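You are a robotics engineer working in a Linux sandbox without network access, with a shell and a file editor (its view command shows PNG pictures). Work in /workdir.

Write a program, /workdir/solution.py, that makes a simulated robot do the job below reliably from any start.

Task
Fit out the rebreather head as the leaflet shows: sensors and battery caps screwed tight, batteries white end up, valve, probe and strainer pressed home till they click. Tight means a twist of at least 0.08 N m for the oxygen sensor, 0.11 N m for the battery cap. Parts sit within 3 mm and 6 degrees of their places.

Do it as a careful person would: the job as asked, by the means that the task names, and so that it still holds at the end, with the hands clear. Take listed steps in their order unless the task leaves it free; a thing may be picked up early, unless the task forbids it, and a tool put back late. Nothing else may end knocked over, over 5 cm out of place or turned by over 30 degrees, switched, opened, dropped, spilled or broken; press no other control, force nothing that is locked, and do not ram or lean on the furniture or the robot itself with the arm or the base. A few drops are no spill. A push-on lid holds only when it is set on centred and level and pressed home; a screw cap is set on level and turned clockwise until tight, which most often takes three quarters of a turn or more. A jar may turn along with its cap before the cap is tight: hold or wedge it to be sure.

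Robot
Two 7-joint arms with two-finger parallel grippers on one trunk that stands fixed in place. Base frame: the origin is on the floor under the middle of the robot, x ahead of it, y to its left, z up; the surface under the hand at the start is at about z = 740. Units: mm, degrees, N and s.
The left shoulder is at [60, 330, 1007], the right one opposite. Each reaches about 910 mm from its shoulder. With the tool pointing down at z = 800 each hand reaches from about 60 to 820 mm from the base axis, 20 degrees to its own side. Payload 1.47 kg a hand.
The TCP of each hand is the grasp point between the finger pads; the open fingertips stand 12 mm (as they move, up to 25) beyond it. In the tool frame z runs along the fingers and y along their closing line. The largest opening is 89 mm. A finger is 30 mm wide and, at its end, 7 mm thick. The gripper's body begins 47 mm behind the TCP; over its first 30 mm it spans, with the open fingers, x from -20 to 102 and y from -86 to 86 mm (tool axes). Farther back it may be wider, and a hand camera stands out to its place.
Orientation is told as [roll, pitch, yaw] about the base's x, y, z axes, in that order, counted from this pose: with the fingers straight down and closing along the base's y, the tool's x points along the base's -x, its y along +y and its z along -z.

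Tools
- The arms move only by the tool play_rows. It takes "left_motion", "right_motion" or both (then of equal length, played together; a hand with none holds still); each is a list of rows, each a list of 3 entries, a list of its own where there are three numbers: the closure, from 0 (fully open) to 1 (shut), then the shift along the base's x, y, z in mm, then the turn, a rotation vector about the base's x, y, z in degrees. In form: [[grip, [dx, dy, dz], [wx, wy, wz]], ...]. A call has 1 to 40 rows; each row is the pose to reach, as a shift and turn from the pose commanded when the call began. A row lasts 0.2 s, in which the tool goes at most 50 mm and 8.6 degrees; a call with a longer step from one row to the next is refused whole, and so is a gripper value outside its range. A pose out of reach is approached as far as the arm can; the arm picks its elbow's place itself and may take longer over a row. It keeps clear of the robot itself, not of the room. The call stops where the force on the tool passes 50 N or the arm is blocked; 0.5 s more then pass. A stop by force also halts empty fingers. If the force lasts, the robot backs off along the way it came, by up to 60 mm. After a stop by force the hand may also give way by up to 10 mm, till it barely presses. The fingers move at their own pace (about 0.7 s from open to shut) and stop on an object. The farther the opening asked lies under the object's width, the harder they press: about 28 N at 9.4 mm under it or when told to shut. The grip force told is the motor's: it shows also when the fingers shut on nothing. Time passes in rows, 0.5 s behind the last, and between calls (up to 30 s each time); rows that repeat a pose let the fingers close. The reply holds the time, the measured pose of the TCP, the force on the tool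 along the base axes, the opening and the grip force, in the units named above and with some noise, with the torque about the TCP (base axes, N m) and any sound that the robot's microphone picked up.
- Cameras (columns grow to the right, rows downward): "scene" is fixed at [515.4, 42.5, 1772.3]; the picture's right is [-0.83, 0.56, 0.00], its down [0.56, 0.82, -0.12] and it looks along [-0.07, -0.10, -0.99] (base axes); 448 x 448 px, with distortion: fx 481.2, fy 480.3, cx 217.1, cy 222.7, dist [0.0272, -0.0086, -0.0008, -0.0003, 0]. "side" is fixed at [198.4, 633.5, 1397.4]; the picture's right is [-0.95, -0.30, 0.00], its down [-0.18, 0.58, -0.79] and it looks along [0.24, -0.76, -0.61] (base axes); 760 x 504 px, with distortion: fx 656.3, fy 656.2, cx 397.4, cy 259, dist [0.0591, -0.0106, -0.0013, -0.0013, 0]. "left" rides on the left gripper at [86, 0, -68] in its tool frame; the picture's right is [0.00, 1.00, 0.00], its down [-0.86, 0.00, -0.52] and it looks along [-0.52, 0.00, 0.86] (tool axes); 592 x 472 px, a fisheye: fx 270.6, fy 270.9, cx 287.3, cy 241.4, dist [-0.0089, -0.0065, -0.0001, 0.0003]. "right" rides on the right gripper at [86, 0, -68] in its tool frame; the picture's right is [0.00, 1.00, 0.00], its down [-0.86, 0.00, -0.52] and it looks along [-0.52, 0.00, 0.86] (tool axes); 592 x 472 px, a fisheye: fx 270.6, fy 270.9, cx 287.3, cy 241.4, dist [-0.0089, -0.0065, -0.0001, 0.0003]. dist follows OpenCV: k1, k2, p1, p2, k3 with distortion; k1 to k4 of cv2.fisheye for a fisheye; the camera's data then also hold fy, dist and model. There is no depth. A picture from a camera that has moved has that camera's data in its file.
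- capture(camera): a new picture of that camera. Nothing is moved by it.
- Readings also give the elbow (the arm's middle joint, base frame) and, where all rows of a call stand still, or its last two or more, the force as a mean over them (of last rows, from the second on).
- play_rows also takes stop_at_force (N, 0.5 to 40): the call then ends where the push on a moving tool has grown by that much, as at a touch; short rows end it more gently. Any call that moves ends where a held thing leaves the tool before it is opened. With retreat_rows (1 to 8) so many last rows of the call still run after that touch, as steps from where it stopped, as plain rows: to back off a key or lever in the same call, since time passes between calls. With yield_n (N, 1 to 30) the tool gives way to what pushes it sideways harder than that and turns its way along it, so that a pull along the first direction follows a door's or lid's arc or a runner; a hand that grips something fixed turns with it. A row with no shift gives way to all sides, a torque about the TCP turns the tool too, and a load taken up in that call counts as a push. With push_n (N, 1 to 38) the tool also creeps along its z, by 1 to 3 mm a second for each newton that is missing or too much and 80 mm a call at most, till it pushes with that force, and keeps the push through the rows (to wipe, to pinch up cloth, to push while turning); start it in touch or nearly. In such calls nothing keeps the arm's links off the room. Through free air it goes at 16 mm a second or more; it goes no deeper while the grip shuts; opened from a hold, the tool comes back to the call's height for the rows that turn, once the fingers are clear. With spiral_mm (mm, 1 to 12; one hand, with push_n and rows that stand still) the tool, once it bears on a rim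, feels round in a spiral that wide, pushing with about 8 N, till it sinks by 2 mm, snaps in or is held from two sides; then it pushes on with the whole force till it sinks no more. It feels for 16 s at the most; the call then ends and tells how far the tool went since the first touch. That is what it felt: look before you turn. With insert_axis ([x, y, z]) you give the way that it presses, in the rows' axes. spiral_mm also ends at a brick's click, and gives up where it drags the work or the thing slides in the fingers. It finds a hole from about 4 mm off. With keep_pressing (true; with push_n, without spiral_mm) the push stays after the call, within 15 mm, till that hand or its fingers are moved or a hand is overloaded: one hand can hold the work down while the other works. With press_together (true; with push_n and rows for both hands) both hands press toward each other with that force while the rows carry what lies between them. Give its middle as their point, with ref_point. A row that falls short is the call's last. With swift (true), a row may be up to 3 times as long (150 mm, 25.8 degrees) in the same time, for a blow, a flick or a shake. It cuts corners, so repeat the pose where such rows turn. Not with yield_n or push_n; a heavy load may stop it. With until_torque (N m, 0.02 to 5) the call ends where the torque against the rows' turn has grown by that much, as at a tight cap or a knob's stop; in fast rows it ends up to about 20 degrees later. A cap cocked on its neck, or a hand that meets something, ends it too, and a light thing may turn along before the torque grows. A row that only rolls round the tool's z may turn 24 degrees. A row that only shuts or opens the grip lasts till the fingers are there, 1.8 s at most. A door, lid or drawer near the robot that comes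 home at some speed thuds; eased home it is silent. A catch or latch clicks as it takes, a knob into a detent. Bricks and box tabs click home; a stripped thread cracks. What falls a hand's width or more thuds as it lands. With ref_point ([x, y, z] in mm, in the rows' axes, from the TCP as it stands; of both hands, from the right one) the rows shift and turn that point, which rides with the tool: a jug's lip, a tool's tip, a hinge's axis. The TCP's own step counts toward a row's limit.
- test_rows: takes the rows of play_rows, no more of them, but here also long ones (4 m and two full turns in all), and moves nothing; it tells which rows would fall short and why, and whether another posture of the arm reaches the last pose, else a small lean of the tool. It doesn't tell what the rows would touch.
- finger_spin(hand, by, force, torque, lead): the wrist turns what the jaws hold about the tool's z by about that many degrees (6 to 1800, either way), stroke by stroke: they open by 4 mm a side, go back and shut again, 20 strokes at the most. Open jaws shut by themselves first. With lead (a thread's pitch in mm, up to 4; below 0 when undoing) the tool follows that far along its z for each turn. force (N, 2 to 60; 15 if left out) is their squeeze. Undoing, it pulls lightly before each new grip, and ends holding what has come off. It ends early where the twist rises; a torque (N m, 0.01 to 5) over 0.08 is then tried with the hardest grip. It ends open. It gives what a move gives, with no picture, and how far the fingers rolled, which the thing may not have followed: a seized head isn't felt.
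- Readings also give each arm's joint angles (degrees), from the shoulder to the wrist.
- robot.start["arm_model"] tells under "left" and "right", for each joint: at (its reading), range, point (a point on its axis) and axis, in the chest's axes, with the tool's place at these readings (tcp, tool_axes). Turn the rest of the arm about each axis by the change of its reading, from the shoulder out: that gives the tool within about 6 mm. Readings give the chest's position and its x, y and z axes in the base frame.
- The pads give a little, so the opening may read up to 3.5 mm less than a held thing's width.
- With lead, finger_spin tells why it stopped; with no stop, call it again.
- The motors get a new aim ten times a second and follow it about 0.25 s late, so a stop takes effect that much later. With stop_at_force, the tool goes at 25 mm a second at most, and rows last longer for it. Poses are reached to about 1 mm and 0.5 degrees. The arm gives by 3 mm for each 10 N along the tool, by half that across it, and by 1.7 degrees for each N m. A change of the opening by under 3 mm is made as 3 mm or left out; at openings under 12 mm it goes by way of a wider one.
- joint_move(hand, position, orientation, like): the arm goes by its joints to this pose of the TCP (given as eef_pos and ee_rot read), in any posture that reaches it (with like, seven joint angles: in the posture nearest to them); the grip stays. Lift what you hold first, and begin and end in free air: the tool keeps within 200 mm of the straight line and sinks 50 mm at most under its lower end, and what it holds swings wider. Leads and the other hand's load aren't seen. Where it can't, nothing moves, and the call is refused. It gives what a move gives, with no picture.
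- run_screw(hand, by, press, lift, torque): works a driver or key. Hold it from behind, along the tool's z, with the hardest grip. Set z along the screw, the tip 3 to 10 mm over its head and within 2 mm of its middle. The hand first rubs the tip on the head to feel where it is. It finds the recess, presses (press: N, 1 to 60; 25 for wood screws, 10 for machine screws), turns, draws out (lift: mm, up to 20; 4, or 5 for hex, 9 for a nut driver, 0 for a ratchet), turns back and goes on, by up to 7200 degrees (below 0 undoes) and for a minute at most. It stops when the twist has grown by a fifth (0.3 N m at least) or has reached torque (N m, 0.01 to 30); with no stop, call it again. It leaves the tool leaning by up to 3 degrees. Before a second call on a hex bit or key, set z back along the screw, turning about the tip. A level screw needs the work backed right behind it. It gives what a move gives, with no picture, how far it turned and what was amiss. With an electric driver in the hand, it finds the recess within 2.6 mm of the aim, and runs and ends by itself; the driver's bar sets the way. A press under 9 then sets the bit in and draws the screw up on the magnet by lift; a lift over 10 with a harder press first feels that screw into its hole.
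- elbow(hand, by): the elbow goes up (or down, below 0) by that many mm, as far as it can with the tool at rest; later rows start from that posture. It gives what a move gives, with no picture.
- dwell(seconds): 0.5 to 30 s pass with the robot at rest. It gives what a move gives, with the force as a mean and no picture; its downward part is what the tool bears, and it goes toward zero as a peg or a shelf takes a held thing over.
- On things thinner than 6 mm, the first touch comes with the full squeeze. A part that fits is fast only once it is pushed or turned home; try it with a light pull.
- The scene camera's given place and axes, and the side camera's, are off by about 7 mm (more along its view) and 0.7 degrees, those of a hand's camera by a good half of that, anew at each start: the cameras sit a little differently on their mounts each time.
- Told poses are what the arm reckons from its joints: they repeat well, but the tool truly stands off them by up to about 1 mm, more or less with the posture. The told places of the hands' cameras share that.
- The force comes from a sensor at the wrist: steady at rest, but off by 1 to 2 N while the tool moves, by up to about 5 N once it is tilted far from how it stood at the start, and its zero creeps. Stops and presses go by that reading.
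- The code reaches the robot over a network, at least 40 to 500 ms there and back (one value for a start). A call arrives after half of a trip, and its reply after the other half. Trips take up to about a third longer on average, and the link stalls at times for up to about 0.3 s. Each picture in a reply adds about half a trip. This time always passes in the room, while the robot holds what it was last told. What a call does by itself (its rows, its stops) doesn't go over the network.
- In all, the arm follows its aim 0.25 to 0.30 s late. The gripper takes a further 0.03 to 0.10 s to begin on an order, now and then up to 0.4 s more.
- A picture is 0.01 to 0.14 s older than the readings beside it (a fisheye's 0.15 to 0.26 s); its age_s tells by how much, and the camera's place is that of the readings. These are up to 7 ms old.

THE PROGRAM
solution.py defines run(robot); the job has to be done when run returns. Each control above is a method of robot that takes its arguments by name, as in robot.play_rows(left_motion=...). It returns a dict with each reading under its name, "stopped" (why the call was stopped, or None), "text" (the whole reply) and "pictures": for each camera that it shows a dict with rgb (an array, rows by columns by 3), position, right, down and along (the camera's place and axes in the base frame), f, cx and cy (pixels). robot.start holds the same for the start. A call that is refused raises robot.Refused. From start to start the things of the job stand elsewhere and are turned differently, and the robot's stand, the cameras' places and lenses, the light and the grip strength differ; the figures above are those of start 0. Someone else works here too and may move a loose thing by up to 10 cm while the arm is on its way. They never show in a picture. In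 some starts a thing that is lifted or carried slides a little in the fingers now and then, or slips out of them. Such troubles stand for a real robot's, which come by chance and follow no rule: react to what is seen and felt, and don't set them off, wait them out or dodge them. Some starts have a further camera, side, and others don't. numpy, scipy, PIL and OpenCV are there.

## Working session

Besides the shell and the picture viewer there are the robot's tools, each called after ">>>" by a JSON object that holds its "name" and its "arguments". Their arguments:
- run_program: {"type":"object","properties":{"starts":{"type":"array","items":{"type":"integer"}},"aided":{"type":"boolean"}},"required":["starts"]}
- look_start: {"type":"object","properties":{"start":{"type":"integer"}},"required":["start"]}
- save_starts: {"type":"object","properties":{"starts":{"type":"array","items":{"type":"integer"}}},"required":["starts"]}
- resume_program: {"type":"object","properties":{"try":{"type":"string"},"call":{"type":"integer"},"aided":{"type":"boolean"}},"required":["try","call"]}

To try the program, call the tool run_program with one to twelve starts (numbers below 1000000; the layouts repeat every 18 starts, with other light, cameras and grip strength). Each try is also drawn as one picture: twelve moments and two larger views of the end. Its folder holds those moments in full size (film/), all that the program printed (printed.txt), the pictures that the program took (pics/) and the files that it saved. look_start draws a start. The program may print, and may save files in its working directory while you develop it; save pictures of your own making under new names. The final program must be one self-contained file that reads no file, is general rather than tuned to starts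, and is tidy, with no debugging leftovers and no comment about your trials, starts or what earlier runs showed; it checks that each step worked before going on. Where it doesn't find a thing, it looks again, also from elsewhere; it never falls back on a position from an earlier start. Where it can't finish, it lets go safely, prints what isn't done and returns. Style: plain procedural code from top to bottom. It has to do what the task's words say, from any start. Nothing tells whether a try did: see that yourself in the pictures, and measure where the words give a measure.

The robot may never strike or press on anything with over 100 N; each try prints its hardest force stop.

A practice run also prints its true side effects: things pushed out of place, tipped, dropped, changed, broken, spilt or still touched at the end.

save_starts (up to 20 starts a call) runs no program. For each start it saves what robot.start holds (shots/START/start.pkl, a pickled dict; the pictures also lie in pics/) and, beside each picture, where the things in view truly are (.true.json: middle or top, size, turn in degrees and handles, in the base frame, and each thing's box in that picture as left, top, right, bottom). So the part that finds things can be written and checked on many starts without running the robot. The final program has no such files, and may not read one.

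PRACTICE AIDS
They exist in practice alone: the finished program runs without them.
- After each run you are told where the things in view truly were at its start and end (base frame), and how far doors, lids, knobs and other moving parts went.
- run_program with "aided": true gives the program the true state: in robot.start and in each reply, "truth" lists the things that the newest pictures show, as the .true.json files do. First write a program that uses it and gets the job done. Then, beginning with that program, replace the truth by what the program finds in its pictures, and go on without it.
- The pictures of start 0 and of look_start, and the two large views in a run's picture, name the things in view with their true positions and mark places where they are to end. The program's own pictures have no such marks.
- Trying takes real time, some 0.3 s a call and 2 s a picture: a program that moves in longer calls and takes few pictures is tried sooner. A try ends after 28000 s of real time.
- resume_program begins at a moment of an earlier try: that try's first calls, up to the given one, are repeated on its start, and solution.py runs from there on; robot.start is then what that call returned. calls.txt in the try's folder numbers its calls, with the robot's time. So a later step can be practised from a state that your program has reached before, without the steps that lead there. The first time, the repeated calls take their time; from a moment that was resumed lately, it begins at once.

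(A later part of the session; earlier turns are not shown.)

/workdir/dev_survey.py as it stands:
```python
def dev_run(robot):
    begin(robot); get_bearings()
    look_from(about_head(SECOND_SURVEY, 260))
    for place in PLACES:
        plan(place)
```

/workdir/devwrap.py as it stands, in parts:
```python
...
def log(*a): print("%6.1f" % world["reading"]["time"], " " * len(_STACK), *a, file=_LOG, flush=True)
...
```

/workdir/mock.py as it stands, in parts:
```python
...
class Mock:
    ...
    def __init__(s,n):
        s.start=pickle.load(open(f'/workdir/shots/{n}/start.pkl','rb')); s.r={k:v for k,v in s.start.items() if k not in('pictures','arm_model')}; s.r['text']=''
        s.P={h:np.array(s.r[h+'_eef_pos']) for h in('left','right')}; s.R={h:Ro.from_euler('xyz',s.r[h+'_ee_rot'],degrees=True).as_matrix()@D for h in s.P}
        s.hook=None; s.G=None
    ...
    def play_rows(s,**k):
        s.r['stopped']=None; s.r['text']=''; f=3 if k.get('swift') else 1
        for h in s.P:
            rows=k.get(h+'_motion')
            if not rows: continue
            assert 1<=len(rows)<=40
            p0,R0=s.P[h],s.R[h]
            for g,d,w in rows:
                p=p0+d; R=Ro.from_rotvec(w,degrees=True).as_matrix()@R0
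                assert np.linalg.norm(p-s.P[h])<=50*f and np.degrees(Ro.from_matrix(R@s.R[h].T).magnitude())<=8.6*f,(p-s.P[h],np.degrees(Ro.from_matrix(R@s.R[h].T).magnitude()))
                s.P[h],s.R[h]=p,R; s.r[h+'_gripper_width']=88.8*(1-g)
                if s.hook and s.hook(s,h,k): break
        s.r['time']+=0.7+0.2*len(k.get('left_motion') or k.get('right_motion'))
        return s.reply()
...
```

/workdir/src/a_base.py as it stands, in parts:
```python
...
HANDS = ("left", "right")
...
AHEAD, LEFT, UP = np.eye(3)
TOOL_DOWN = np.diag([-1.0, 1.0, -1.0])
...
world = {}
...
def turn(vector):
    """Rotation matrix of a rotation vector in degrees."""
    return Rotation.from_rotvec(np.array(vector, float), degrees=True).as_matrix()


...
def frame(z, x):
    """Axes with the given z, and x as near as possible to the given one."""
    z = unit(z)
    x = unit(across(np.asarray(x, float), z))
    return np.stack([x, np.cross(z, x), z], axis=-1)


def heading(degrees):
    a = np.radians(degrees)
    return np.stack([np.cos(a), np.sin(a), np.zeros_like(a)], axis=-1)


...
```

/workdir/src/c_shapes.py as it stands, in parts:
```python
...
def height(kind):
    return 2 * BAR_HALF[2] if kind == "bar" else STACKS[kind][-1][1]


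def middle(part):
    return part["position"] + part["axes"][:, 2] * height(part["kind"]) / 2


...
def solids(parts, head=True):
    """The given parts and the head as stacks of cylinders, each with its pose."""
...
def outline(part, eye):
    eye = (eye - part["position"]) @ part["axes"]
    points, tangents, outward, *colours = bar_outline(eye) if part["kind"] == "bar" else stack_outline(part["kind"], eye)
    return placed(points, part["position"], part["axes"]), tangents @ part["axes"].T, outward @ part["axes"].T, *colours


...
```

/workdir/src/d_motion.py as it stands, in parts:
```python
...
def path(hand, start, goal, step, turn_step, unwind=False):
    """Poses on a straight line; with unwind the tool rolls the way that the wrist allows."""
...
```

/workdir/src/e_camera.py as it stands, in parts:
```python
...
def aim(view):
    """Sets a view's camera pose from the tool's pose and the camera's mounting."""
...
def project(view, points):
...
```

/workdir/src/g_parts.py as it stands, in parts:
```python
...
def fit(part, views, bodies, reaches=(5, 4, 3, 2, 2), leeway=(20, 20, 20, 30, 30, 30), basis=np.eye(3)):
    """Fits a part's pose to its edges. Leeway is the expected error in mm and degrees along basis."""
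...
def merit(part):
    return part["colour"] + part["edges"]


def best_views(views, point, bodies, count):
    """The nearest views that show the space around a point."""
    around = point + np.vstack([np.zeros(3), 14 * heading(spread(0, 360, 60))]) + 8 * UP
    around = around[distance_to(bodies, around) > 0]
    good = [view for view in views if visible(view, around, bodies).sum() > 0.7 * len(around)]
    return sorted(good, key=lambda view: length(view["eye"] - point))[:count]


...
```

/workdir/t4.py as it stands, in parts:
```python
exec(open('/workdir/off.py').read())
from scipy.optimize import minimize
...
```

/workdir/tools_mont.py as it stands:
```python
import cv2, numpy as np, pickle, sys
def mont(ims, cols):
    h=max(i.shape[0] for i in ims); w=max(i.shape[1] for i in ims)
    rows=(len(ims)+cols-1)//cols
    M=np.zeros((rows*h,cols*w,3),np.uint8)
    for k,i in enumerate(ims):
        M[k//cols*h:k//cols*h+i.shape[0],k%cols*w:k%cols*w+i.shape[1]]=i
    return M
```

```bash
cd /workdir && for s in 1 2 3 4 5 6 7 8; do echo == $s; grep -E "calibrate|find_board|find_leaflet|reset_post|Trace|Error|!" runs/009_start$s/log.txt | cut -c8-170 | awk '!/find_board/ || ++n%2==0'; grep -E "^            [a-z]" runs/009_start$s/log.txt | awk '{$1=$1};1' | sed -E 's/c\[[^]]*\] a\[[^]]*\] //' | tr '\n' ';' | sed 's/ tilt / t/g; s/err //g'; echo; grep "< plan" runs/009_start$s/log.txt | sed -E 's/.*cpu [0-9.]+ \((np.float64\()?([0-9.inf]+).*/\2/' | tr '\n' ' '; echo; done
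```

```text
== 1
  < calibrate cpu 0.3 (np.float64(0.88), [4.3, -2.65, -2.97, 0.08, 0.3, 0.19], 'head [580.1  20.3 740.   -0.1] true ([580.0, 20.0, 797.0], -90.0)')
  < calibrate cpu 0.2 (np.float64(0.91), [-0.56, 2.78, 6.59, -0.46, -0.14, 0.29], 'head [580.1  19.4 740.3   0.2] true ([580.0, 20.0, 797.0], -90.0)')
  > reset_posture ['left']
  < find_board cpu 1.7 [552.5  20.3 740.    0. ]
  < find_leaflet cpu 3.1 [743.9  15.3 740.    3.5]
bar e0.64 c0.74 [ 0. 4. -2.8] t4.4/0;sleeve e0.86 c0.83 [-0.1 -0.2 0.5] t0.6/0;cap e0.88 c0.88 [-0.4 -0.6 1.4] t2.8/0;cap e0.86 c0.87 [-0.6 -0.6 -0.4] t1.5/0;probe e0.73 c0.88 [0.9 0.9 1.5] t86.2/90;sensor e0.41 c0.64 [ 2.6 -0.7 5.3] t131.0/91;strainer e0.67 c0.99 [-0.9 -1.3 2.5] t33.3/19;battery e0.85 c0.76 [ 0.3 0. -0.1] t0.2/0;battery e0.70 c0.88 [3.3 0.7 9. ] t110.6/90;valve e0.71 c0.85 [ 0.2 -0.7 0.5] t91.0/90;tube e0.50 c0.92 [-1.3 0.8 2.7] t101.1/96;
4.1 4.1 4.1 1.3 3.2 4.5 1.1 0.0 0.0 0.0 3.4 0.0 3.0 
== 2
  < calibrate cpu 0.3 (np.float64(0.88), [-0.49, 3.46, -4.84, 0.01, 0.33, -0.02], 'head [ 629.8 -129.7  740.3    0.1] true ([630.0, -130.0, 797.0], -90.0)')
  < calibrate cpu 0.2 (np.float64(0.9), [-4.81, 1.61, -5.2, -0.28, 0.49, 0.24], 'head [ 629.5 -130.2  739.5    0.3] true ([630.0, -130.0, 797.0], -90.0)')
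  < find_board cpu 1.7 [ 600.9 -129.2  740.     0. ]
  < find_leaflet cpu 3.2 [ 797.3 -137.   740.     2.5]
bar e0.66 c0.74 [-0.8 0.1 -1.6] t2.1/0;sleeve e0.66 c0.93 [-1. 0.6 -0.2] t1.2/0;cap e0.87 c0.86 [ 0.2 -0.1 -0.4] t2.2/0;cap e0.76 c0.68 [-0.1 -0.6 -0. ] t4.0/0;probe e0.70 c0.88 [-0.5 -0.4 0.1] t95.9/90;sensor e0.69 c0.89 [-2.5 -0.9 -0.4] t93.3/90;sensor e0.78 c0.79 [-0.5 0.5 1.4] t86.9/91;sensor e0.61 c0.81 [-2. -0.5 0.2] t92.3/90;strainer e0.80 c0.97 [ 0.3 -0.5 0.6] t30.4/32;battery e0.92 c0.79 [0.2 0. 0.4] t1.4/0;battery e0.57 c0.81 [1.1 1.1 8.1] t110.4/90;valve e0.70 c0.78 [-0.6 -0.6 0.4] t84.3/90;tube e0.79 c0.83 [-0.6 1.1 0.2] t94.5/96;
3.4 3.5 3.5 0.3 9.6 inf 0.0 0.0 0.0 0.0 6.5 3.0 4.2 
== 3
  < calibrate cpu 0.3 (np.float64(0.91), [-1.1, 4.91, -1.45, -0.23, 0.69, -0.14], 'head [580.1 -79.8 740.8  -0.1] true ([580.0, -80.0, 797.0], -90.0)')
  < calibrate cpu 0.3 (np.float64(0.88), [-0.27, -1.32, 2.52, -0.19, -0.06, 0.22], 'head [579.3 -79.5 739.8   0.1] true ([580.0, -80.0, 797.0], -90.0)')
  < find_board cpu 1.4 [552.5 -79.1 740.    0. ]
  < find_leaflet cpu 3.2 [751.1 -89.9 740.    6.5]
 > reset_posture ['left']
bar e0.75 c0.71 [-0.3 0.4 -2.1] t0.7/0;sleeve e0.92 c0.84 [-0.7 0.2 -0.2] t0.3/0;cap e0.84 c0.84 [-0.4 0.2 0.4] t3.1/0;cap e0.54 c0.93 [-1.1 0.6 -1. ] t94.1/90;probe e0.74 c0.86 [-0. 0.4 0.9] t90.7/90;sensor e0.69 c0.85 [1.1 1. 0.1] t92.4/90;sensor e0.66 c0.78 [ 1.9 0.1 -0.2] t97.9/90;sensor e0.43 c0.58 [-3.9 -3.7 4.7] t68.2/91;strainer e0.68 c0.99 [-0.8 1. 1.7] t12.9/0;battery e0.89 c0.86 [ 1.2 -0.1 2.6] t90.2/90;battery e0.81 c0.88 [-0.6 0.6 0.9] t1.0/0;valve e0.71 c0.81 [-0.8 -0.4 -0. ] t88.0/90;tube e0.88 c0.85 [-0.4 0.2 1.1] t0.2/0;
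3.2 3.2 3.2 0.3 inf inf 0.0 0.0 0.1 0.1 0.0 0.2 0.2 
== 4
  < calibrate cpu 0.3 (np.float64(0.93), [2.44, 6.03, -3.4, -0.15, -0.14, 0.08], 'head [630.2  20.2 740.1  -0. ] true ([630.0, 20.0, 797.0], -90.0)')
  < calibrate cpu 0.3 (np.float64(0.89), [1.88, -3.07, 4.93, -0.24, 0.32, -0.14], 'head [630.   20.3 740.2  -0. ] true ([630.0, 20.0, 797.0], -90.0)')
  < find_board cpu 1.6 [602.2  19.4 740.    0. ]
  < find_leaflet cpu 3.2 [812.2 -28.4 740.   14. ]
bar e0.88 c0.78 [-0.1 0.4 -2.3] t0.4/0;sleeve e0.92 c0.90 [0.3 0.1 0.6] t0.1/0;cap e0.84 c0.90 [-0.1 0.1 -0.7] t2.8/0;cap e0.82 c0.87 [-0.2 0.4 0.2] t2.4/0;probe e0.81 c0.93 [-2.2 -0.3 -1.2] t89.9/90;sensor e0.74 c0.78 [-0.1 0.9 -0.2] t88.7/90;sensor e0.56 c0.79 [-1.8 0.6 -0.4] t92.4/90;sensor e0.49 c0.67 [-0.9 -1.8 1.4] t95.8/90;strainer e0.82 c0.99 [-0.2 0.9 1.8] t5.1/0;battery e0.84 c0.90 [-0.5 0.5 0.8] t0.1/0;battery e0.82 c0.79 [0.2 0.6 1.7] t1.2/0;valve e0.86 c0.81 [0.3 0.5 0. ] t90.6/90;tube e0.86 c0.84 [-0. 0.3 0.5] t0.1/0;
3.3 3.3 3.3 2.9 5.6 6.6 0.0 0.0 0.2 0.0 0.0 0.1 0.6 
== 5
  < calibrate cpu 0.3 (np.float64(0.91), [-1.55, 3.18, -7.35, -0.16, 0.57, -0.25], 'head [630.9 -79.3 739.3   0.1] true ([630.0, -80.0, 797.0], -90.0)')
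  < calibrate cpu 0.3 (np.float64(0.9), [0.87, -2.65, -2.03, -0.48, -0.08, -0.06], 'head [629.7 -80.  740.4   0.1] true ([630.0, -80.0, 797.0], -90.0)')
  < find_board cpu 1.6 [603.1 -79.5 740.    0. ]
  < find_leaflet cpu 3.2 [ 791.7 -104.5  740.     7.5]
bar e0.77 c0.72 [ 0.2 0.3 -2.5] t4.5/0;sleeve e0.88 c0.86 [ 0.2 0.6 -0. ] t1.0/0;cap e0.64 c0.92 [0.8 0.1 1.3] t4.6/0;cap e0.57 c0.91 [-1.5 -0.1 -0.7] t15.3/0;probe e0.73 c0.85 [ 0.5 0.5 -0.1] t87.3/90;sensor e0.64 c0.75 [ 0.6 0.6 -0.5] t87.8/90;sensor e0.42 c0.70 [-0.4 -3.5 8.6] t117.5/90;sensor e0.36 c0.73 [-3.1 -3. 6.3] t122.1/90;strainer e0.60 c0.95 [-1.4 -0.9 2.6] t32.3/20;battery e0.68 c0.77 [ 0.7 0.1 -0.6] t2.7/0;battery e0.53 c0.82 [ 1.3 2. 10.6] t119.1/90;valve e0.63 c0.78 [0.2 0.6 1.4] t87.9/90;tube e0.85 c0.84 [ 0.3 1.5 -0.2] t0.2/0;
3.9 3.9 3.9 0.3 6.1 inf 0.3 0.0 0.2 0.2 1.3 1.3 2.9 
== 6
  < calibrate cpu 0.2 (np.float64(0.86), [1.41, 0.49, 6.12, 0.01, 0.11, -0.22], 'head [ 630.4 -129.7  740.7   -0. ] true ([630.0, -130.0, 797.0], -90.0)')
  < calibrate cpu 0.3 (np.float64(0.92), [-0.64, -1.3, -6.87, -0.12, 0.1, -0.55], 'head [ 629.9 -129.7  740.1    0.1] true ([630.0, -130.0, 797.0], -90.0)')
  < find_board cpu 1.8 [ 603.5 -133.6  740.     0. ]
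  < find_leaflet cpu 3.1 [795.7 -90.8 740.    1.5]
bar e0.86 c0.75 [-0.1 0.4 -1.5] t0.4/0;sleeve e0.94 c0.95 [-0. 0.6 -0. ] t0.3/0;cap e0.92 c0.89 [-0.1 -0.1 -0.1] t2.9/0;cap e0.89 c0.89 [0. 0.5 0.9] t2.7/0;probe e0.77 c0.87 [ 0. -0.4 -0.3] t82.9/90;sensor e0.65 c0.84 [0.2 0.2 1. ] t84.8/90;sensor e0.36 c0.72 [-12.5 -18.1 3.2] t101.9/90;sensor e0.29 c0.71 [-5. 24.5 4. ] t115.7/91;strainer e0.54 c1.00 [-0.1 0.1 3.9] t92.8/0;battery e0.91 c0.87 [0.3 0.6 0.9] t0.5/0;battery e0.70 c0.79 [0.4 0.6 2.9] t98.4/90;valve e0.85 c0.85 [-0. 0.4 0.6] t90.7/90;tube e0.82 c0.88 [-0. 0.4 1.2] t95.8/96;
3.4 3.4 3.4 0.3 6.4 7.4 0.0 0.0 0.0 0.0 3.3 1.6 5.7 
== 7
  < calibrate cpu 0.3 (np.float64(0.88), [2.16, -2.09, 5.65, 0.04, -0.17, 0.57], 'head [679.7 -30.5 739.7   0. ] true ([680.0, -30.0, 797.0], -90.0)')
  < calibrate cpu 0.3 (np.float64(0.93), [-0.12, 3.74, 1.89, -0.02, -0.19, -0.11], 'head [680.  -30.1 740.2  -0.1] true ([680.0, -30.0, 797.0], -90.0)')
  < find_board cpu 1.8 [654.2 -30.1 740.    0. ]
  < find_leaflet cpu 3.2 [850.6  31.3 740.   -6.5]
bar e0.87 c0.71 [ 0.1 0.1 -2.7] t3.5/0;sleeve e0.89 c0.66 [-0.3 -0.7 0.6] t0.3/0;cap e0.81 c0.88 [-0.3 0. 0.7] t3.4/0;cap e0.69 c0.95 [ 1. -1.5 0.6] t11.3/0;probe e0.76 c0.87 [-1.2 -0.5 0.6] t94.0/90;sensor e0.64 c0.83 [-1.4 -1.6 1.9] t96.4/89;sensor e0.57 c0.76 [-0.6 -4.1 1.5] t105.5/90;sensor e0.45 c0.70 [ 5.1 -6.1 12.1] t121.0/90;strainer e0.95 c1.00 [-0.2 -0.8 0. ] t0.7/0;battery e0.89 c0.79 [-0.3 -0.2 0.2] t0.3/0;battery e0.82 c0.65 [ 173.4 -219.7 -27.7] t111.9/0;valve e0.81 c0.81 [-0.9 -0.3 0.6] t92.1/90;tube e0.82 c0.60 [-0.3 -0.1 1.3] t0.3/0;
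3.5 3.5 3.5 0.5 6.4 9.3 2.9 1.2 2.4 1.3 1.5 2.0 3.9 
== 8
  < calibrate cpu 0.3 (np.float64(0.9), [2.57, 1.23, -7.76, -0.52, 0.07, -0.24], 'head [579.6 -29.9 739.1   0.1] true ([580.0, -30.0, 797.0], -90.0)')
  > reset_posture ['left']
  < calibrate cpu 0.3 (np.float64(0.89), [-0.4, -1.01, -4.57, -0.2, 0.28, 0.14], 'head [581.  -30.1 740.   -0. ] true ([580.0, -30.0, 797.0], -90.0)')
  < find_board cpu 1.5 [553.5 -32.  740.   -1. ]
  < find_leaflet cpu 3.1 [ 742.  -101.8  740.     8. ]
bar e0.66 c0.78 [ 0. -0.6 -1.6] t5.5/0;sleeve e0.70 c0.84 [-0.1 -0.8 0.8] t1.2/0;cap e0.59 c0.91 [-2.4 -0.4 1.4] t31.6/0;cap e0.73 c0.75 [ 0.1 -0.4 -1.1] t5.7/0;probe e0.72 c0.84 [ 2.5 -0.6 2.7] t71.9/90;sensor e0.83 c0.89 [ 0.5 -0.1 -1.2] t91.6/89;sensor e0.59 c0.72 [-0.5 -1.9 2.4] t82.9/90;sensor e0.57 c0.52 [-3.4 2.6 -1.2] t22.8/0;strainer e0.96 c0.99 [0.6 0.3 0.9] t0.3/0;battery e0.72 c0.80 [ 0.9 -0.1 0.1] t0.6/0;battery e0.59 c0.82 [ 0.1 -1.9 5.9] t105.8/90;valve e0.85 c0.81 [ 0. -1.2 0.5] t89.7/90;tube e0.74 c0.73 [ 0.5 -0.1 0.3] t0.3/0;
0.6 0.6 0.6 0.3 3.2 inf 0.0 0.0 0.0 0.1 0.0 0.1 0.0 
```

>>> {"name": "run_program", "arguments": {"starts": [9,10,11,12,13,14,15,16,17], "aided": true}}

```text
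start 9: the program ran to its end; ended at 21 s after 12 calls; force stops 0; side effects: none; picture: runs/010_start9/film.png
truly, at the start (base frame, mm): sensor contact bar middle [590.0, 115.0, 769.0], turned -90.0 degrees; battery middle [704.0, -394.0, 749.0], turned 0.0 degrees; battery middle [606.0, -203.0, 783.0], turned -123.0 degrees; centre tube middle [707.0, 181.0, 791.0], turned 125.0 degrees; water trap sleeve middle [653.0, 103.0, 769.0], turned -176.0 degrees; oxygen sensor middle [492.0, 230.0, 755.0], turned 144.0 degrees; oxygen sensor middle [447.0, -19.0, 755.0], turned 168.0 degrees; oxygen sensor middle [450.0, 141.0, 760.0], turned 165.0 degrees; battery cap middle [441.0, -278.0, 756.0], turned -85.0 degrees; battery cap middle [546.0, -383.0, 756.0], turned -180.0 degrees; solenoid valve middle [428.0, -178.0, 753.0], turned -58.0 degrees; temperature probe middle [734.0, -307.0, 758.0], turned -29.0 degrees; strainer cap middle [459.0, 25.0, 757.0], turned 69.0 degrees; rebreather head middle [630.0, -80.0, 797.0], turned -90.0 degrees; rebreather job board middle [605.0, -80.0, 754.0], turned -90.0 degrees
truly, at the end (base frame, mm): sensor contact bar middle [590.0, 115.0, 769.0], turned -90.0 degrees; battery middle [704.0, -394.0, 749.0], turned 0.0 degrees; battery middle [606.0, -203.0, 783.0], turned -123.0 degrees; centre tube middle [707.0, 181.0, 791.0], turned 125.0 degrees; water trap sleeve middle [653.0, 103.0, 769.0], turned -176.0 degrees; oxygen sensor middle [492.0, 230.0, 755.0], turned 144.0 degrees; oxygen sensor middle [447.0, -19.0, 755.0], turned 168.0 degrees; oxygen sensor middle [450.0, 141.0, 760.0], turned 165.0 degrees; battery cap middle [441.0, -278.0, 756.0], turned -85.0 degrees; battery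 cap middle [546.0, -383.0, 756.0], turned -180.0 degrees; solenoid valve middle [428.0, -178.0, 753.0], turned -58.0 degrees; temperature probe middle [734.0, -307.0, 758.0], turned -29.0 degrees; strainer cap middle [459.0, 25.0, 757.0], turned 69.0 degrees; rebreather head middle [630.0, -80.0, 797.0], turned -90.0 degrees; rebreather job board middle [605.0, -80.0, 754.0], turned -90.0 degrees; rebreather head leaflet middle [894.0, -122.0, 873.0], turned -95.0 degrees
File "solution.py", line 1775, in g
    try: r = f(*a, **k)
             ~^^^^^^^^^
  File "solution.py", line 1347, in get_bearings
    views += calibrate_hand(hand)
             ~~~~~~~~~~~~~~^^^^^^
  File "solution.py", line 1337, in calibrate_hand
    raise Setback(f"the {hand} camera could not be calibrated on the head")
<run_path>.Setback: the left camera could not be calibrated on the head

start 10: the program ran to its end; ended at 21 s after 12 calls; force stops 0; side effects: none; picture: runs/010_start10/film.png
truly, at the start (base frame, mm): sensor contact bar middle [540.0, 215.0, 769.0], turned -90.0 degrees; battery middle [498.0, -212.0, 783.0], turned -169.0 degrees; battery middle [634.0, -156.0, 783.0], turned 2.0 degrees; centre tube middle [433.0, 258.0, 791.0], turned -78.0 degrees; water trap sleeve middle [652.0, 189.0, 769.0], turned -132.0 degrees; oxygen sensor middle [422.0, 95.0, 765.0], turned -7.0 degrees; oxygen sensor middle [437.0, 39.0, 765.0], turned -42.0 degrees; oxygen sensor middle [437.0, 181.0, 765.0], turned -140.0 degrees; battery cap middle [451.0, -55.0, 765.0], turned 3.0 degrees; battery cap middle [724.0, -231.0, 757.0], turned -86.0 degrees; solenoid valve middle [628.0, -205.0, 763.0], turned 135.0 degrees; temperature probe middle [580.0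, -97.0, 758.0], turned 92.0 degrees; strainer cap middle [534.0, -128.0, 759.0], turned 63.0 degrees; rebreather head middle [580.0, 20.0, 797.0], turned -90.0 degrees; rebreather job board middle [555.0, 20.0, 754.0], turned -90.0 degrees
truly, at the end (base frame, mm): sensor contact bar middle [540.0, 215.0, 769.0], turned -90.0 degrees; battery middle [498.0, -212.0, 783.0], turned -169.0 degrees; battery middle [634.0, -156.0, 783.0], turned 2.0 degrees; centre tube middle [433.0, 258.0, 791.0], turned -78.0 degrees; water trap sleeve middle [652.0, 189.0, 769.0], turned -132.0 degrees; oxygen sensor middle [422.0, 95.0, 765.0], turned -7.0 degrees; oxygen sensor middle [437.0, 39.0, 765.0], turned -42.0 degrees; oxygen sensor middle [437.0, 181.0, 765.0], turned -140.0 degrees; battery cap middle [451.0, -55.0, 765.0], turned 3.0 degrees; battery cap middle [724.0, -231.0, 757.0], turned -86.0 degrees; solenoid valve middle [628.0, -205.0, 763.0], turned 135.0 degrees; temperature probe middle [580.0, -97.0, 758.0], turned 92.0 degrees; strainer cap middle [534.0, -128.0, 759.0], turned 63.0 degrees; rebreather head middle [580.0, 20.0, 797.0], turned -90.0 degrees; rebreather job board middle [555.0, 20.0, 754.0], turned -90.0 degrees; rebreather head leaflet middle [825.0, 17.0, 873.0], turned -94.0 degrees
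File "solution.py", line 1775, in g
    try: r = f(*a, **k)
             ~^^^^^^^^^
  File "solution.py", line 1347, in get_bearings
    views += calibrate_hand(hand)
             ~~~~~~~~~~~~~~^^^^^^
  File "solution.py", line 1337, in calibrate_hand
    raise Setback(f"the {hand} camera could not be calibrated on the head")
<run_path>.Setback: the left camera could not be calibrated on the head

start 11: the program ran to its end; ended at 96 s after 43 calls; force stops 0; side effects: none; picture: runs/010_start11/film.png
truly, at the start (base frame, mm): sensor contact bar middle [540.0, 215.0, 769.0], turned -90.0 degrees; battery middle [418.0, -11.0, 783.0], turned -84.0 degrees; battery middle [430.0, -167.0, 783.0], turned 113.0 degrees; centre tube middle [638.0, 380.0, 758.0], turned 158.0 degrees; water trap sleeve middle [419.0, 42.0, 769.0], turned -174.0 degrees; oxygen sensor middle [505.0, 236.0, 766.0], turned -52.0 degrees; oxygen sensor middle [675.0, 177.0, 766.0], turned -22.0 degrees; oxygen sensor middle [501.0, 326.0, 755.0], turned 19.0 degrees; battery cap middle [430.0, 110.0, 765.0], turned 33.0 degrees; battery cap middle [658.0, -215.0, 765.0], turned 44.0 degrees; solenoid valve middle [549.0, -215.0, 764.0], turned 71.0 degrees; temperature probe middle [428.0, -67.0, 758.0], turned 80.0 degrees; strainer cap middle [633.0, -148.0, 759.0], turned 111.0 degrees; rebreather head middle [580.0, 20.0, 797.0], turned -90.0 degrees; rebreather job board middle [555.0, 20.0, 754.0], turned -90.0 degrees
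truly, at the end (base frame, mm): sensor contact bar middle [540.0, 215.0, 769.0], turned -90.0 degrees; battery middle [418.0, -11.0, 783.0], turned -84.0 degrees; battery middle [430.0, -167.0, 783.0], turned 113.0 degrees; centre tube middle [638.0, 380.0, 758.0], turned 158.0 degrees; water trap sleeve middle [419.0, 42.0, 769.0], turned -174.0 degrees; oxygen sensor middle [505.0, 236.0, 766.0], turned -52.0 degrees; oxygen sensor middle [675.0, 177.0, 766.0], turned -22.0 degrees; oxygen sensor middle [501.0, 326.0, 755.0], turned 19.0 degrees; battery cap middle [430.0, 110.0, 765.0], turned 33.0 degrees; battery cap middle [658.0, -215.0, 765.0], turned 44.0 degrees; solenoid valve middle [549.0, -215.0, 764.0], turned 71.0 degrees; temperature probe middle [428.0, -67.0, 758.0], turned 80.0 degrees; strainer cap middle [633.0, -148.0, 759.0], turned 111.0 degrees; rebreather head middle [580.0, 20.0, 797.0], turned -90.0 degrees; rebreather job board middle [555.0, 20.0, 754.0], turned -90.0 degrees; rebreather head leaflet middle [831.0, -56.0, 873.0], turned -90.0 degrees

start 12: the program ran to its end; ended at 91 s after 43 calls; force stops 0; side effects: none; picture: runs/010_start12/film.png
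truly, at the start (base frame, mm): sensor contact bar middle [590.0, 165.0, 769.0], turned -90.0 degrees; battery middle [430.0, 123.0, 749.0], turned -92.0 degrees; battery middle [429.0, -249.0, 749.0], turned -90.0 degrees; centre tube middle [725.0, 245.0, 791.0], turned -74.0 degrees; water trap sleeve middle [716.0, 162.0, 769.0], turned -102.0 degrees; oxygen sensor middle [435.0, 10.0, 754.0], turned -179.0 degrees; oxygen sensor middle [553.0, 196.0, 765.0], turned -35.0 degrees; oxygen sensor middle [637.0, 186.0, 766.0], turned 49.0 degrees; battery cap middle [682.0, -162.0, 765.0], turned -1.0 degrees; battery cap middle [624.0, -245.0, 765.0], turned -109.0 degrees; solenoid valve middle [566.0, -420.0, 753.0], turned -89.0 degrees; temperature probe middle [666.0, -307.0, 758.0], turned 34.0 degrees; strainer cap middle [697.0, -221.0, 759.0], turned 171.0 degrees; rebreather head middle [630.0, -30.0, 797.0], turned -90.0 degrees; rebreather job board middle [605.0, -30.0, 754.0], turned -90.0 degrees
truly, at the end (base frame, mm): sensor contact bar middle [590.0, 165.0, 769.0], turned -90.0 degrees; battery middle [430.0, 123.0, 749.0], turned -92.0 degrees; battery middle [429.0, -249.0, 749.0], turned -90.0 degrees; centre tube middle [725.0, 245.0, 791.0], turned -74.0 degrees; water trap sleeve middle [716.0, 162.0, 769.0], turned -102.0 degrees; oxygen sensor middle [435.0, 10.0, 754.0], turned -179.0 degrees; oxygen sensor middle [553.0, 196.0, 765.0], turned -35.0 degrees; oxygen sensor middle [637.0, 186.0, 766.0], turned 49.0 degrees; battery cap middle [682.0, -162.0, 765.0], turned -1.0 degrees; battery cap middle [624.0, -245.0, 765.0], turned -109.0 degrees; solenoid valve middle [566.0, -420.0, 753.0], turned -89.0 degrees; temperature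 probe middle [666.0, -307.0, 758.0], turned 34.0 degrees; strainer cap middle [697.0, -221.0, 759.0], turned 171.0 degrees; rebreather head middle [630.0, -30.0, 797.0], turned -90.0 degrees; rebreather job board middle [605.0, -30.0, 754.0], turned -90.0 degrees; rebreather head leaflet middle [903.0, -52.0, 873.0], turned -80.0 degrees

start 13: the program ran to its end; ended at 104 s after 51 calls; force stops 0; side effects: none; picture: runs/010_start13/film.png
truly, at the start (base frame, mm): sensor contact bar middle [490.0, 215.0, 769.0], turned -90.0 degrees; battery middle [387.0, -148.0, 783.0], turned -18.0 degrees; battery middle [502.0, -200.0, 783.0], turned -80.0 degrees; centre tube middle [641.0, 269.0, 791.0], turned 179.0 degrees; water trap sleeve middle [566.0, 275.0, 769.0], turned 115.0 degrees; oxygen sensor middle [634.0, 177.0, 766.0], turned -30.0 degrees; oxygen sensor middle [554.0, 168.0, 766.0], turned 66.0 degrees; oxygen sensor middle [313.0, 45.0, 754.0], turned 49.0 degrees; battery cap middle [630.0, -119.0, 765.0], turned -158.0 degrees; battery cap middle [370.0, -14.0, 765.0], turned -82.0 degrees; solenoid valve middle [439.0, -181.0, 764.0], turned 116.0 degrees; temperature probe middle [620.0, -185.0, 759.0], turned -14.0 degrees; strainer cap middle [653.0, -232.0, 757.0], turned 35.0 degrees; rebreather head middle [530.0, 20.0, 797.0], turned -90.0 degrees; rebreather job board middle [505.0, 20.0, 754.0], turned -90.0 degrees
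truly, at the end (base frame, mm): sensor contact bar middle [490.0, 215.0, 769.0], turned -90.0 degrees; battery middle [387.0, -148.0, 783.0], turned -18.0 degrees; battery middle [502.0, -200.0, 783.0], turned -80.0 degrees; centre tube middle [641.0, 269.0, 791.0], turned 179.0 degrees; water trap sleeve middle [566.0, 275.0, 769.0], turned 115.0 degrees; oxygen sensor middle [634.0, 177.0, 766.0], turned -30.0 degrees; oxygen sensor middle [554.0, 168.0, 766.0], turned 66.0 degrees; oxygen sensor middle [313.0, 45.0, 754.0], turned 49.0 degrees; battery cap middle [630.0, -119.0, 765.0], turned -158.0 degrees; battery cap middle [370.0, -14.0, 765.0], turned -82.0 degrees; solenoid valve middle [439.0, -181.0, 764.0], turned 116.0 degrees; temperature probe middle [620.0, -185.0, 759.0], turned -14.0 degrees; strainer cap middle [653.0, -232.0, 757.0], turned 35.0 degrees; rebreather head middle [530.0, 20.0, 797.0], turned -90.0 degrees; rebreather job board middle [505.0, 20.0, 754.0], turned -90.0 degrees; rebreather head leaflet middle [807.0, 8.0, 873.0], turned -88.0 degrees

start 14: the program ran to its end; ended at 90 s after 43 calls; force stops 0; side effects: none; picture: runs/010_start14/film.png
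truly, at the start (base frame, mm): sensor contact bar middle [490.0, 65.0, 769.0], turned -90.0 degrees; battery middle [390.0, -110.0, 783.0], turned -130.0 degrees; battery middle [382.0, -257.0, 783.0], turned 168.0 degrees; centre tube middle [560.0, 93.0, 791.0], turned -179.0 degrees; water trap sleeve middle [588.0, 7.0, 769.0], turned -175.0 degrees; oxygen sensor middle [374.0, 64.0, 766.0], turned 1.0 degrees; oxygen sensor middle [375.0, -16.0, 766.0], turned 28.0 degrees; oxygen sensor middle [600.0, 187.0, 754.0], turned 87.0 degrees; battery cap middle [626.0, -389.0, 765.0], turned 153.0 degrees; battery cap middle [577.0, -436.0, 756.0], turned -168.0 degrees; solenoid valve middle [420.0, -373.0, 778.0], turned 90.0 degrees; temperature probe middle [393.0, -152.0, 759.0], turned -32.0 degrees; strainer cap middle [595.0, -303.0, 759.0], turned -180.0 degrees; rebreather head middle [530.0, -130.0, 797.0], turned -90.0 degrees; rebreather job board middle [505.0, -130.0, 754.0], turned -90.0 degrees; rebreather head leaflet middle [798.0, -73.0, 873.0], turned -89.0 degrees
truly, at the end (base frame, mm): sensor contact bar middle [490.0, 65.0, 769.0], turned -90.0 degrees; battery middle [390.0, -110.0, 783.0], turned -130.0 degrees; battery middle [382.0, -257.0, 783.0], turned 168.0 degrees; centre tube middle [560.0, 93.0, 791.0], turned -179.0 degrees; water trap sleeve middle [588.0, 7.0, 769.0], turned -175.0 degrees; oxygen sensor middle [374.0, 64.0, 766.0], turned 1.0 degrees; oxygen sensor middle [375.0, -16.0, 766.0], turned 28.0 degrees; oxygen sensor middle [600.0, 187.0, 754.0], turned 87.0 degrees; battery cap middle [626.0, -389.0, 765.0], turned 153.0 degrees; battery cap middle [577.0, -436.0, 756.0], turned -168.0 degrees; solenoid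 valve middle [420.0, -373.0, 778.0], turned 90.0 degrees; temperature probe middle [393.0, -152.0, 759.0], turned -32.0 degrees; strainer cap middle [595.0, -303.0, 759.0], turned -180.0 degrees; rebreather head middle [530.0, -130.0, 797.0], turned -90.0 degrees; rebreather job board middle [505.0, -130.0, 754.0], turned -90.0 degrees; rebreather head leaflet middle [798.0, -73.0, 873.0], turned -89.0 degrees

start 15: the program ran to its end; ended at 99 s after 47 calls; force stops 0; side effects: none; picture: runs/010_start15/film.png
truly, at the start (base frame, mm): sensor contact bar middle [490.0, 215.0, 769.0], turned -90.0 degrees; battery middle [379.0, -167.0, 783.0], turned -6.0 degrees; battery middle [411.0, -302.0, 749.0], turned -1.0 degrees; centre tube middle [390.0, 241.0, 791.0], turned -89.0 degrees; water trap sleeve middle [368.0, -6.0, 769.0], turned -111.0 degrees; oxygen sensor middle [635.0, 302.0, 765.0], turned 1.0 degrees; oxygen sensor middle [433.0, 173.0, 766.0], turned -67.0 degrees; oxygen sensor middle [343.0, 170.0, 755.0], turned -173.0 degrees; battery cap middle [540.0, -103.0, 765.0], turned -161.0 degrees; battery cap middle [613.0, -225.0, 765.0], turned -42.0 degrees; solenoid valve middle [450.0, -251.0, 763.0], turned 10.0 degrees; temperature probe middle [549.0, -197.0, 758.0], turned 70.0 degrees; strainer cap middle [484.0, -183.0, 759.0], turned 123.0 degrees; rebreather head middle [530.0, 20.0, 797.0], turned -90.0 degrees; rebreather job board middle [505.0, 20.0, 754.0], turned -90.0 degrees
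truly, at the end (base frame, mm): sensor contact bar middle [490.0, 215.0, 769.0], turned -90.0 degrees; battery middle [379.0, -167.0, 783.0], turned -6.0 degrees; battery middle [411.0, -302.0, 749.0], turned -1.0 degrees; centre tube middle [390.0, 241.0, 791.0], turned -89.0 degrees; water trap sleeve middle [368.0, -6.0, 769.0], turned -111.0 degrees; oxygen sensor middle [635.0, 302.0, 765.0], turned 1.0 degrees; oxygen sensor middle [433.0, 173.0, 766.0], turned -67.0 degrees; oxygen sensor middle [343.0, 170.0, 755.0], turned -173.0 degrees; battery cap middle [540.0, -103.0, 765.0], turned -161.0 degrees; battery cap middle [613.0, -225.0, 765.0], turned -42.0 degrees; solenoid valve middle [450.0, -251.0, 763.0], turned 10.0 degrees; temperature probe middle [549.0, -197.0, 758.0], turned 70.0 degrees; strainer cap middle [484.0, -183.0, 759.0], turned 123.0 degrees; rebreather head middle [530.0, 20.0, 797.0], turned -90.0 degrees; rebreather job board middle [505.0, 20.0, 754.0], turned -90.0 degrees; rebreather head leaflet middle [785.0, 71.0, 873.0], turned -90.0 degrees

start 16: the program ran to its end; ended at 101 s after 43 calls; force stops 0; side effects: none; picture: runs/010_start16/film.png
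truly, at the start (base frame, mm): sensor contact bar middle [540.0, 115.0, 769.0], turned -90.0 degrees; battery middle [428.0, -302.0, 783.0], turned -10.0 degrees; battery middle [463.0, -169.0, 783.0], turned -83.0 degrees; centre tube middle [665.0, 273.0, 758.0], turned 167.0 degrees; water trap sleeve middle [481.0, 217.0, 765.0], turned 64.0 degrees; oxygen sensor middle [679.0, 74.0, 766.0], turned -9.0 degrees; oxygen sensor middle [441.0, -35.0, 766.0], turned 10.0 degrees; oxygen sensor middle [401.0, 31.0, 759.0], turned 159.0 degrees; battery cap middle [686.0, -336.0, 765.0], turned -143.0 degrees; battery cap middle [452.0, -118.0, 765.0], turned -100.0 degrees; solenoid valve middle [494.0, -348.0, 764.0], turned 71.0 degrees; temperature probe middle [430.0, -236.0, 759.0], turned -28.0 degrees; strainer cap middle [566.0, -308.0, 759.0], turned 55.0 degrees; rebreather head middle [580.0, -80.0, 797.0], turned -90.0 degrees; rebreather job board middle [555.0, -80.0, 754.0], turned -90.0 degrees
truly, at the end (base frame, mm): sensor contact bar middle [540.0, 115.0, 769.0], turned -90.0 degrees; battery middle [428.0, -302.0, 783.0], turned -10.0 degrees; battery middle [463.0, -169.0, 783.0], turned -83.0 degrees; centre tube middle [665.0, 273.0, 758.0], turned 167.0 degrees; water trap sleeve middle [481.0, 217.0, 765.0], turned 64.0 degrees; oxygen sensor middle [679.0, 74.0, 766.0], turned -9.0 degrees; oxygen sensor middle [441.0, -35.0, 766.0], turned 10.0 degrees; oxygen sensor middle [401.0, 31.0, 759.0], turned 159.0 degrees; battery cap middle [686.0, -336.0, 765.0], turned -143.0 degrees; battery cap middle [452.0, -118.0, 765.0], turned -100.0 degrees; solenoid valve middle [494.0, -348.0, 764.0], turned 71.0 degrees; temperature probe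 middle [430.0, -236.0, 759.0], turned -28.0 degrees; strainer cap middle [566.0, -308.0, 759.0], turned 55.0 degrees; rebreather head middle [580.0, -80.0, 797.0], turned -90.0 degrees; rebreather job board middle [555.0, -80.0, 754.0], turned -90.0 degrees; rebreather head leaflet middle [835.0, 0.0, 873.0], turned -95.0 degrees

start 17: the program ran to its end; ended at 24 s after 12 calls; force stops 0; side effects: none; picture: runs/010_start17/film.png
truly, at the start (base frame, mm): sensor contact bar middle [640.0, 115.0, 769.0], turned -90.0 degrees; battery middle [637.0, -322.0, 783.0], turned 164.0 degrees; battery middle [771.0, -205.0, 783.0], turned 56.0 degrees; centre tube middle [757.0, 187.0, 791.0], turned -107.0 degrees; water trap sleeve middle [681.0, -214.0, 769.0], turned 153.0 degrees; oxygen sensor middle [499.0, 64.0, 759.0], turned 156.0 degrees; oxygen sensor middle [750.0, 93.0, 766.0], turned -20.0 degrees; oxygen sensor middle [517.0, 118.0, 765.0], turned 73.0 degrees; battery cap middle [727.0, -303.0, 765.0], turned -48.0 degrees; battery cap middle [485.0, -148.0, 757.0], turned 93.0 degrees; solenoid valve middle [522.0, -342.0, 763.0], turned 23.0 degrees; temperature probe middle [599.0, -298.0, 758.0], turned 15.0 degrees; strainer cap middle [547.0, -97.0, 759.0], turned -113.0 degrees; rebreather head middle [680.0, -80.0, 797.0], turned -90.0 degrees; rebreather job board middle [655.0, -80.0, 754.0], turned -90.0 degrees
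truly, at the end (base frame, mm): sensor contact bar middle [640.0, 115.0, 769.0], turned -90.0 degrees; battery middle [637.0, -322.0, 783.0], turned 164.0 degrees; battery middle [771.0, -205.0, 783.0], turned 56.0 degrees; centre tube middle [757.0, 187.0, 791.0], turned -107.0 degrees; water trap sleeve middle [681.0, -214.0, 769.0], turned 153.0 degrees; oxygen sensor middle [499.0, 64.0, 759.0], turned 156.0 degrees; oxygen sensor middle [750.0, 93.0, 766.0], turned -20.0 degrees; oxygen sensor middle [517.0, 118.0, 765.0], turned 73.0 degrees; battery cap middle [727.0, -303.0, 765.0], turned -48.0 degrees; battery cap middle [485.0, -148.0, 757.0], turned 93.0 degrees; solenoid valve middle [522.0, -342.0, 763.0], turned 23.0 degrees; temperature probe middle [599.0, -298.0, 758.0], turned 15.0 degrees; strainer cap middle [547.0, -97.0, 759.0], turned -113.0 degrees; rebreather head middle [680.0, -80.0, 797.0], turned -90.0 degrees; rebreather job board middle [655.0, -80.0, 754.0], turned -90.0 degrees; rebreather head leaflet middle [924.0, 50.0, 873.0], turned -89.0 degrees
File "solution.py", line 1775, in g
    try: r = f(*a, **k)
             ~^^^^^^^^^
  File "solution.py", line 1347, in get_bearings
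    views += calibrate_hand(hand)
             ~~~~~~~~~~~~~~^^^^^^
  File "solution.py", line 1337, in calibrate_hand
    raise Setback(f"the {hand} camera could not be calibrated on the head")
<run_path>.Setback: the left camera could not be calibrated on the head
```

```bash
cd /workdir
cat > off.py <<'EOF'
import glob,pickle,sys,time,os
sys.path.insert(0,'/workdir')
from tools_mont import mont
for f in sorted(glob.glob('/workdir/src/*.py')): exec(compile(open(f).read(),f,'exec'))
np.set_printoptions(suppress=True,precision=1,linewidth=180)
NAMES={'oxygen sensor':'sensor','battery':'battery','battery cap':'cap','centre tube':'tube','solenoid valve':'valve','temperature probe':'probe','strainer cap':'strainer','water trap sleeve':'sleeve','sensor contact bar':'bar'}
def raw(d):
    out=[]
    with open(f'/workdir/runs/{d}/views.pkl','rb') as f:
        while True:
            try: out.append(pickle.load(f))
            except EOFError: return out
def ready(v):
    v['rgb']=cv2.imdecode(v['png'],1); v['maps']={}; v['image']=cv2.GaussianBlur(v['rgb'].astype(np.float32),(0,0),.6); return aim(v)
def restore(v):
    world.clear(); world.update(pickle.loads(pickle.dumps(v['world'])))
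    r={}
    for h in HANDS:
        p,R=v['tools'][h]; r[h+'_eef_pos']=p; r[h+'_ee_rot']=Rotation.from_matrix(R@TOOL_DOWN).as_euler('xyz',degrees=True); r[h+'_gripper_width']=v['widths'][h]
    world['reading']=r
def load(s):
    V=raw(f'{9 if s<9 else 10:03d}_start{s}'); restore(V[-1]); T={}
    for v in V:
        for t in v['truth']:
            if t['name'] in NAMES: T[t['name'],tuple(t['centre'])]=t
    return [ready(v) for v in V],list(T.values())
def draw(view,part,im,col=(0,255,255),s=1,o0=(0,0)):
    for u in project(view,outline(part,view['eye'])[0])-o0: cv2.circle(im,(int((u[0]+.5)*s),int((u[1]+.5)*s)),0 if s<4 else 1,col,-1)
def crop(view,part,size=200,mm=50,label='',mark=True):
    c=middle(part); u=np.round(project(view,c)); h=int(270*mm/np.linalg.norm(view['eye']-c))
    im=cv2.getRectSubPix(view['rgb'],(2*h+1,2*h+1),tuple(map(float,u)))
    im=cv2.resize(im,(size,size),interpolation=cv2.INTER_CUBIC)[:,:,::-1].copy()
    if mark: draw(view,part,im,s=size/(2*h+1),o0=u-h)
    cv2.putText(im,label,(2,12),0,.4,(0,0,255)); return im
def from_truth(t,V):
    kind=NAMES[t['name']]; c=np.array(t['centre'])
    if kind=='bar': return dict(kind=kind,position=c-8*UP,axes=turn((t['yaw']+90)*UP))
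    if t['tilt']<3: dirs=[UP]
    else: dirs=[heading(a)*np.sin(np.radians(t['tilt']))+UP*np.cos(np.radians(t['tilt'])) for a in ([t['yaw']+90,t['yaw']-90] if t['tilt']>45 else range(0,360,10))]
    A=frame(np.array(dirs),[.6,.7,.4]); P=c-A[...,2]*height(kind)/2
    vs=best_views(V,c,solids([]),4)
    ps=[fit(dict(kind=kind,position=P[i],axes=A[i]),vs,[],(2,),(.5,)*6) for i in range(len(A))]
    i=int(np.argmax([merit(p) for p in ps])); return dict(kind=kind,position=P[i],axes=A[i])
EOF
python3 - <<'EOF'
exec(open('/workdir/off.py').read())
V,T=load(0)
ims=[]
for i in (0,1,10,11,12,13,14,15,3):
    im=V[i]['rgb'][:,:,::-1].copy(); cv2.putText(im,str(i),(5,20),0,.7,(0,0,255),2); ims.append(im)
cv2.imwrite('/workdir/v/a.png',mont(ims,3))
EOF
```

```text
(no output)
```

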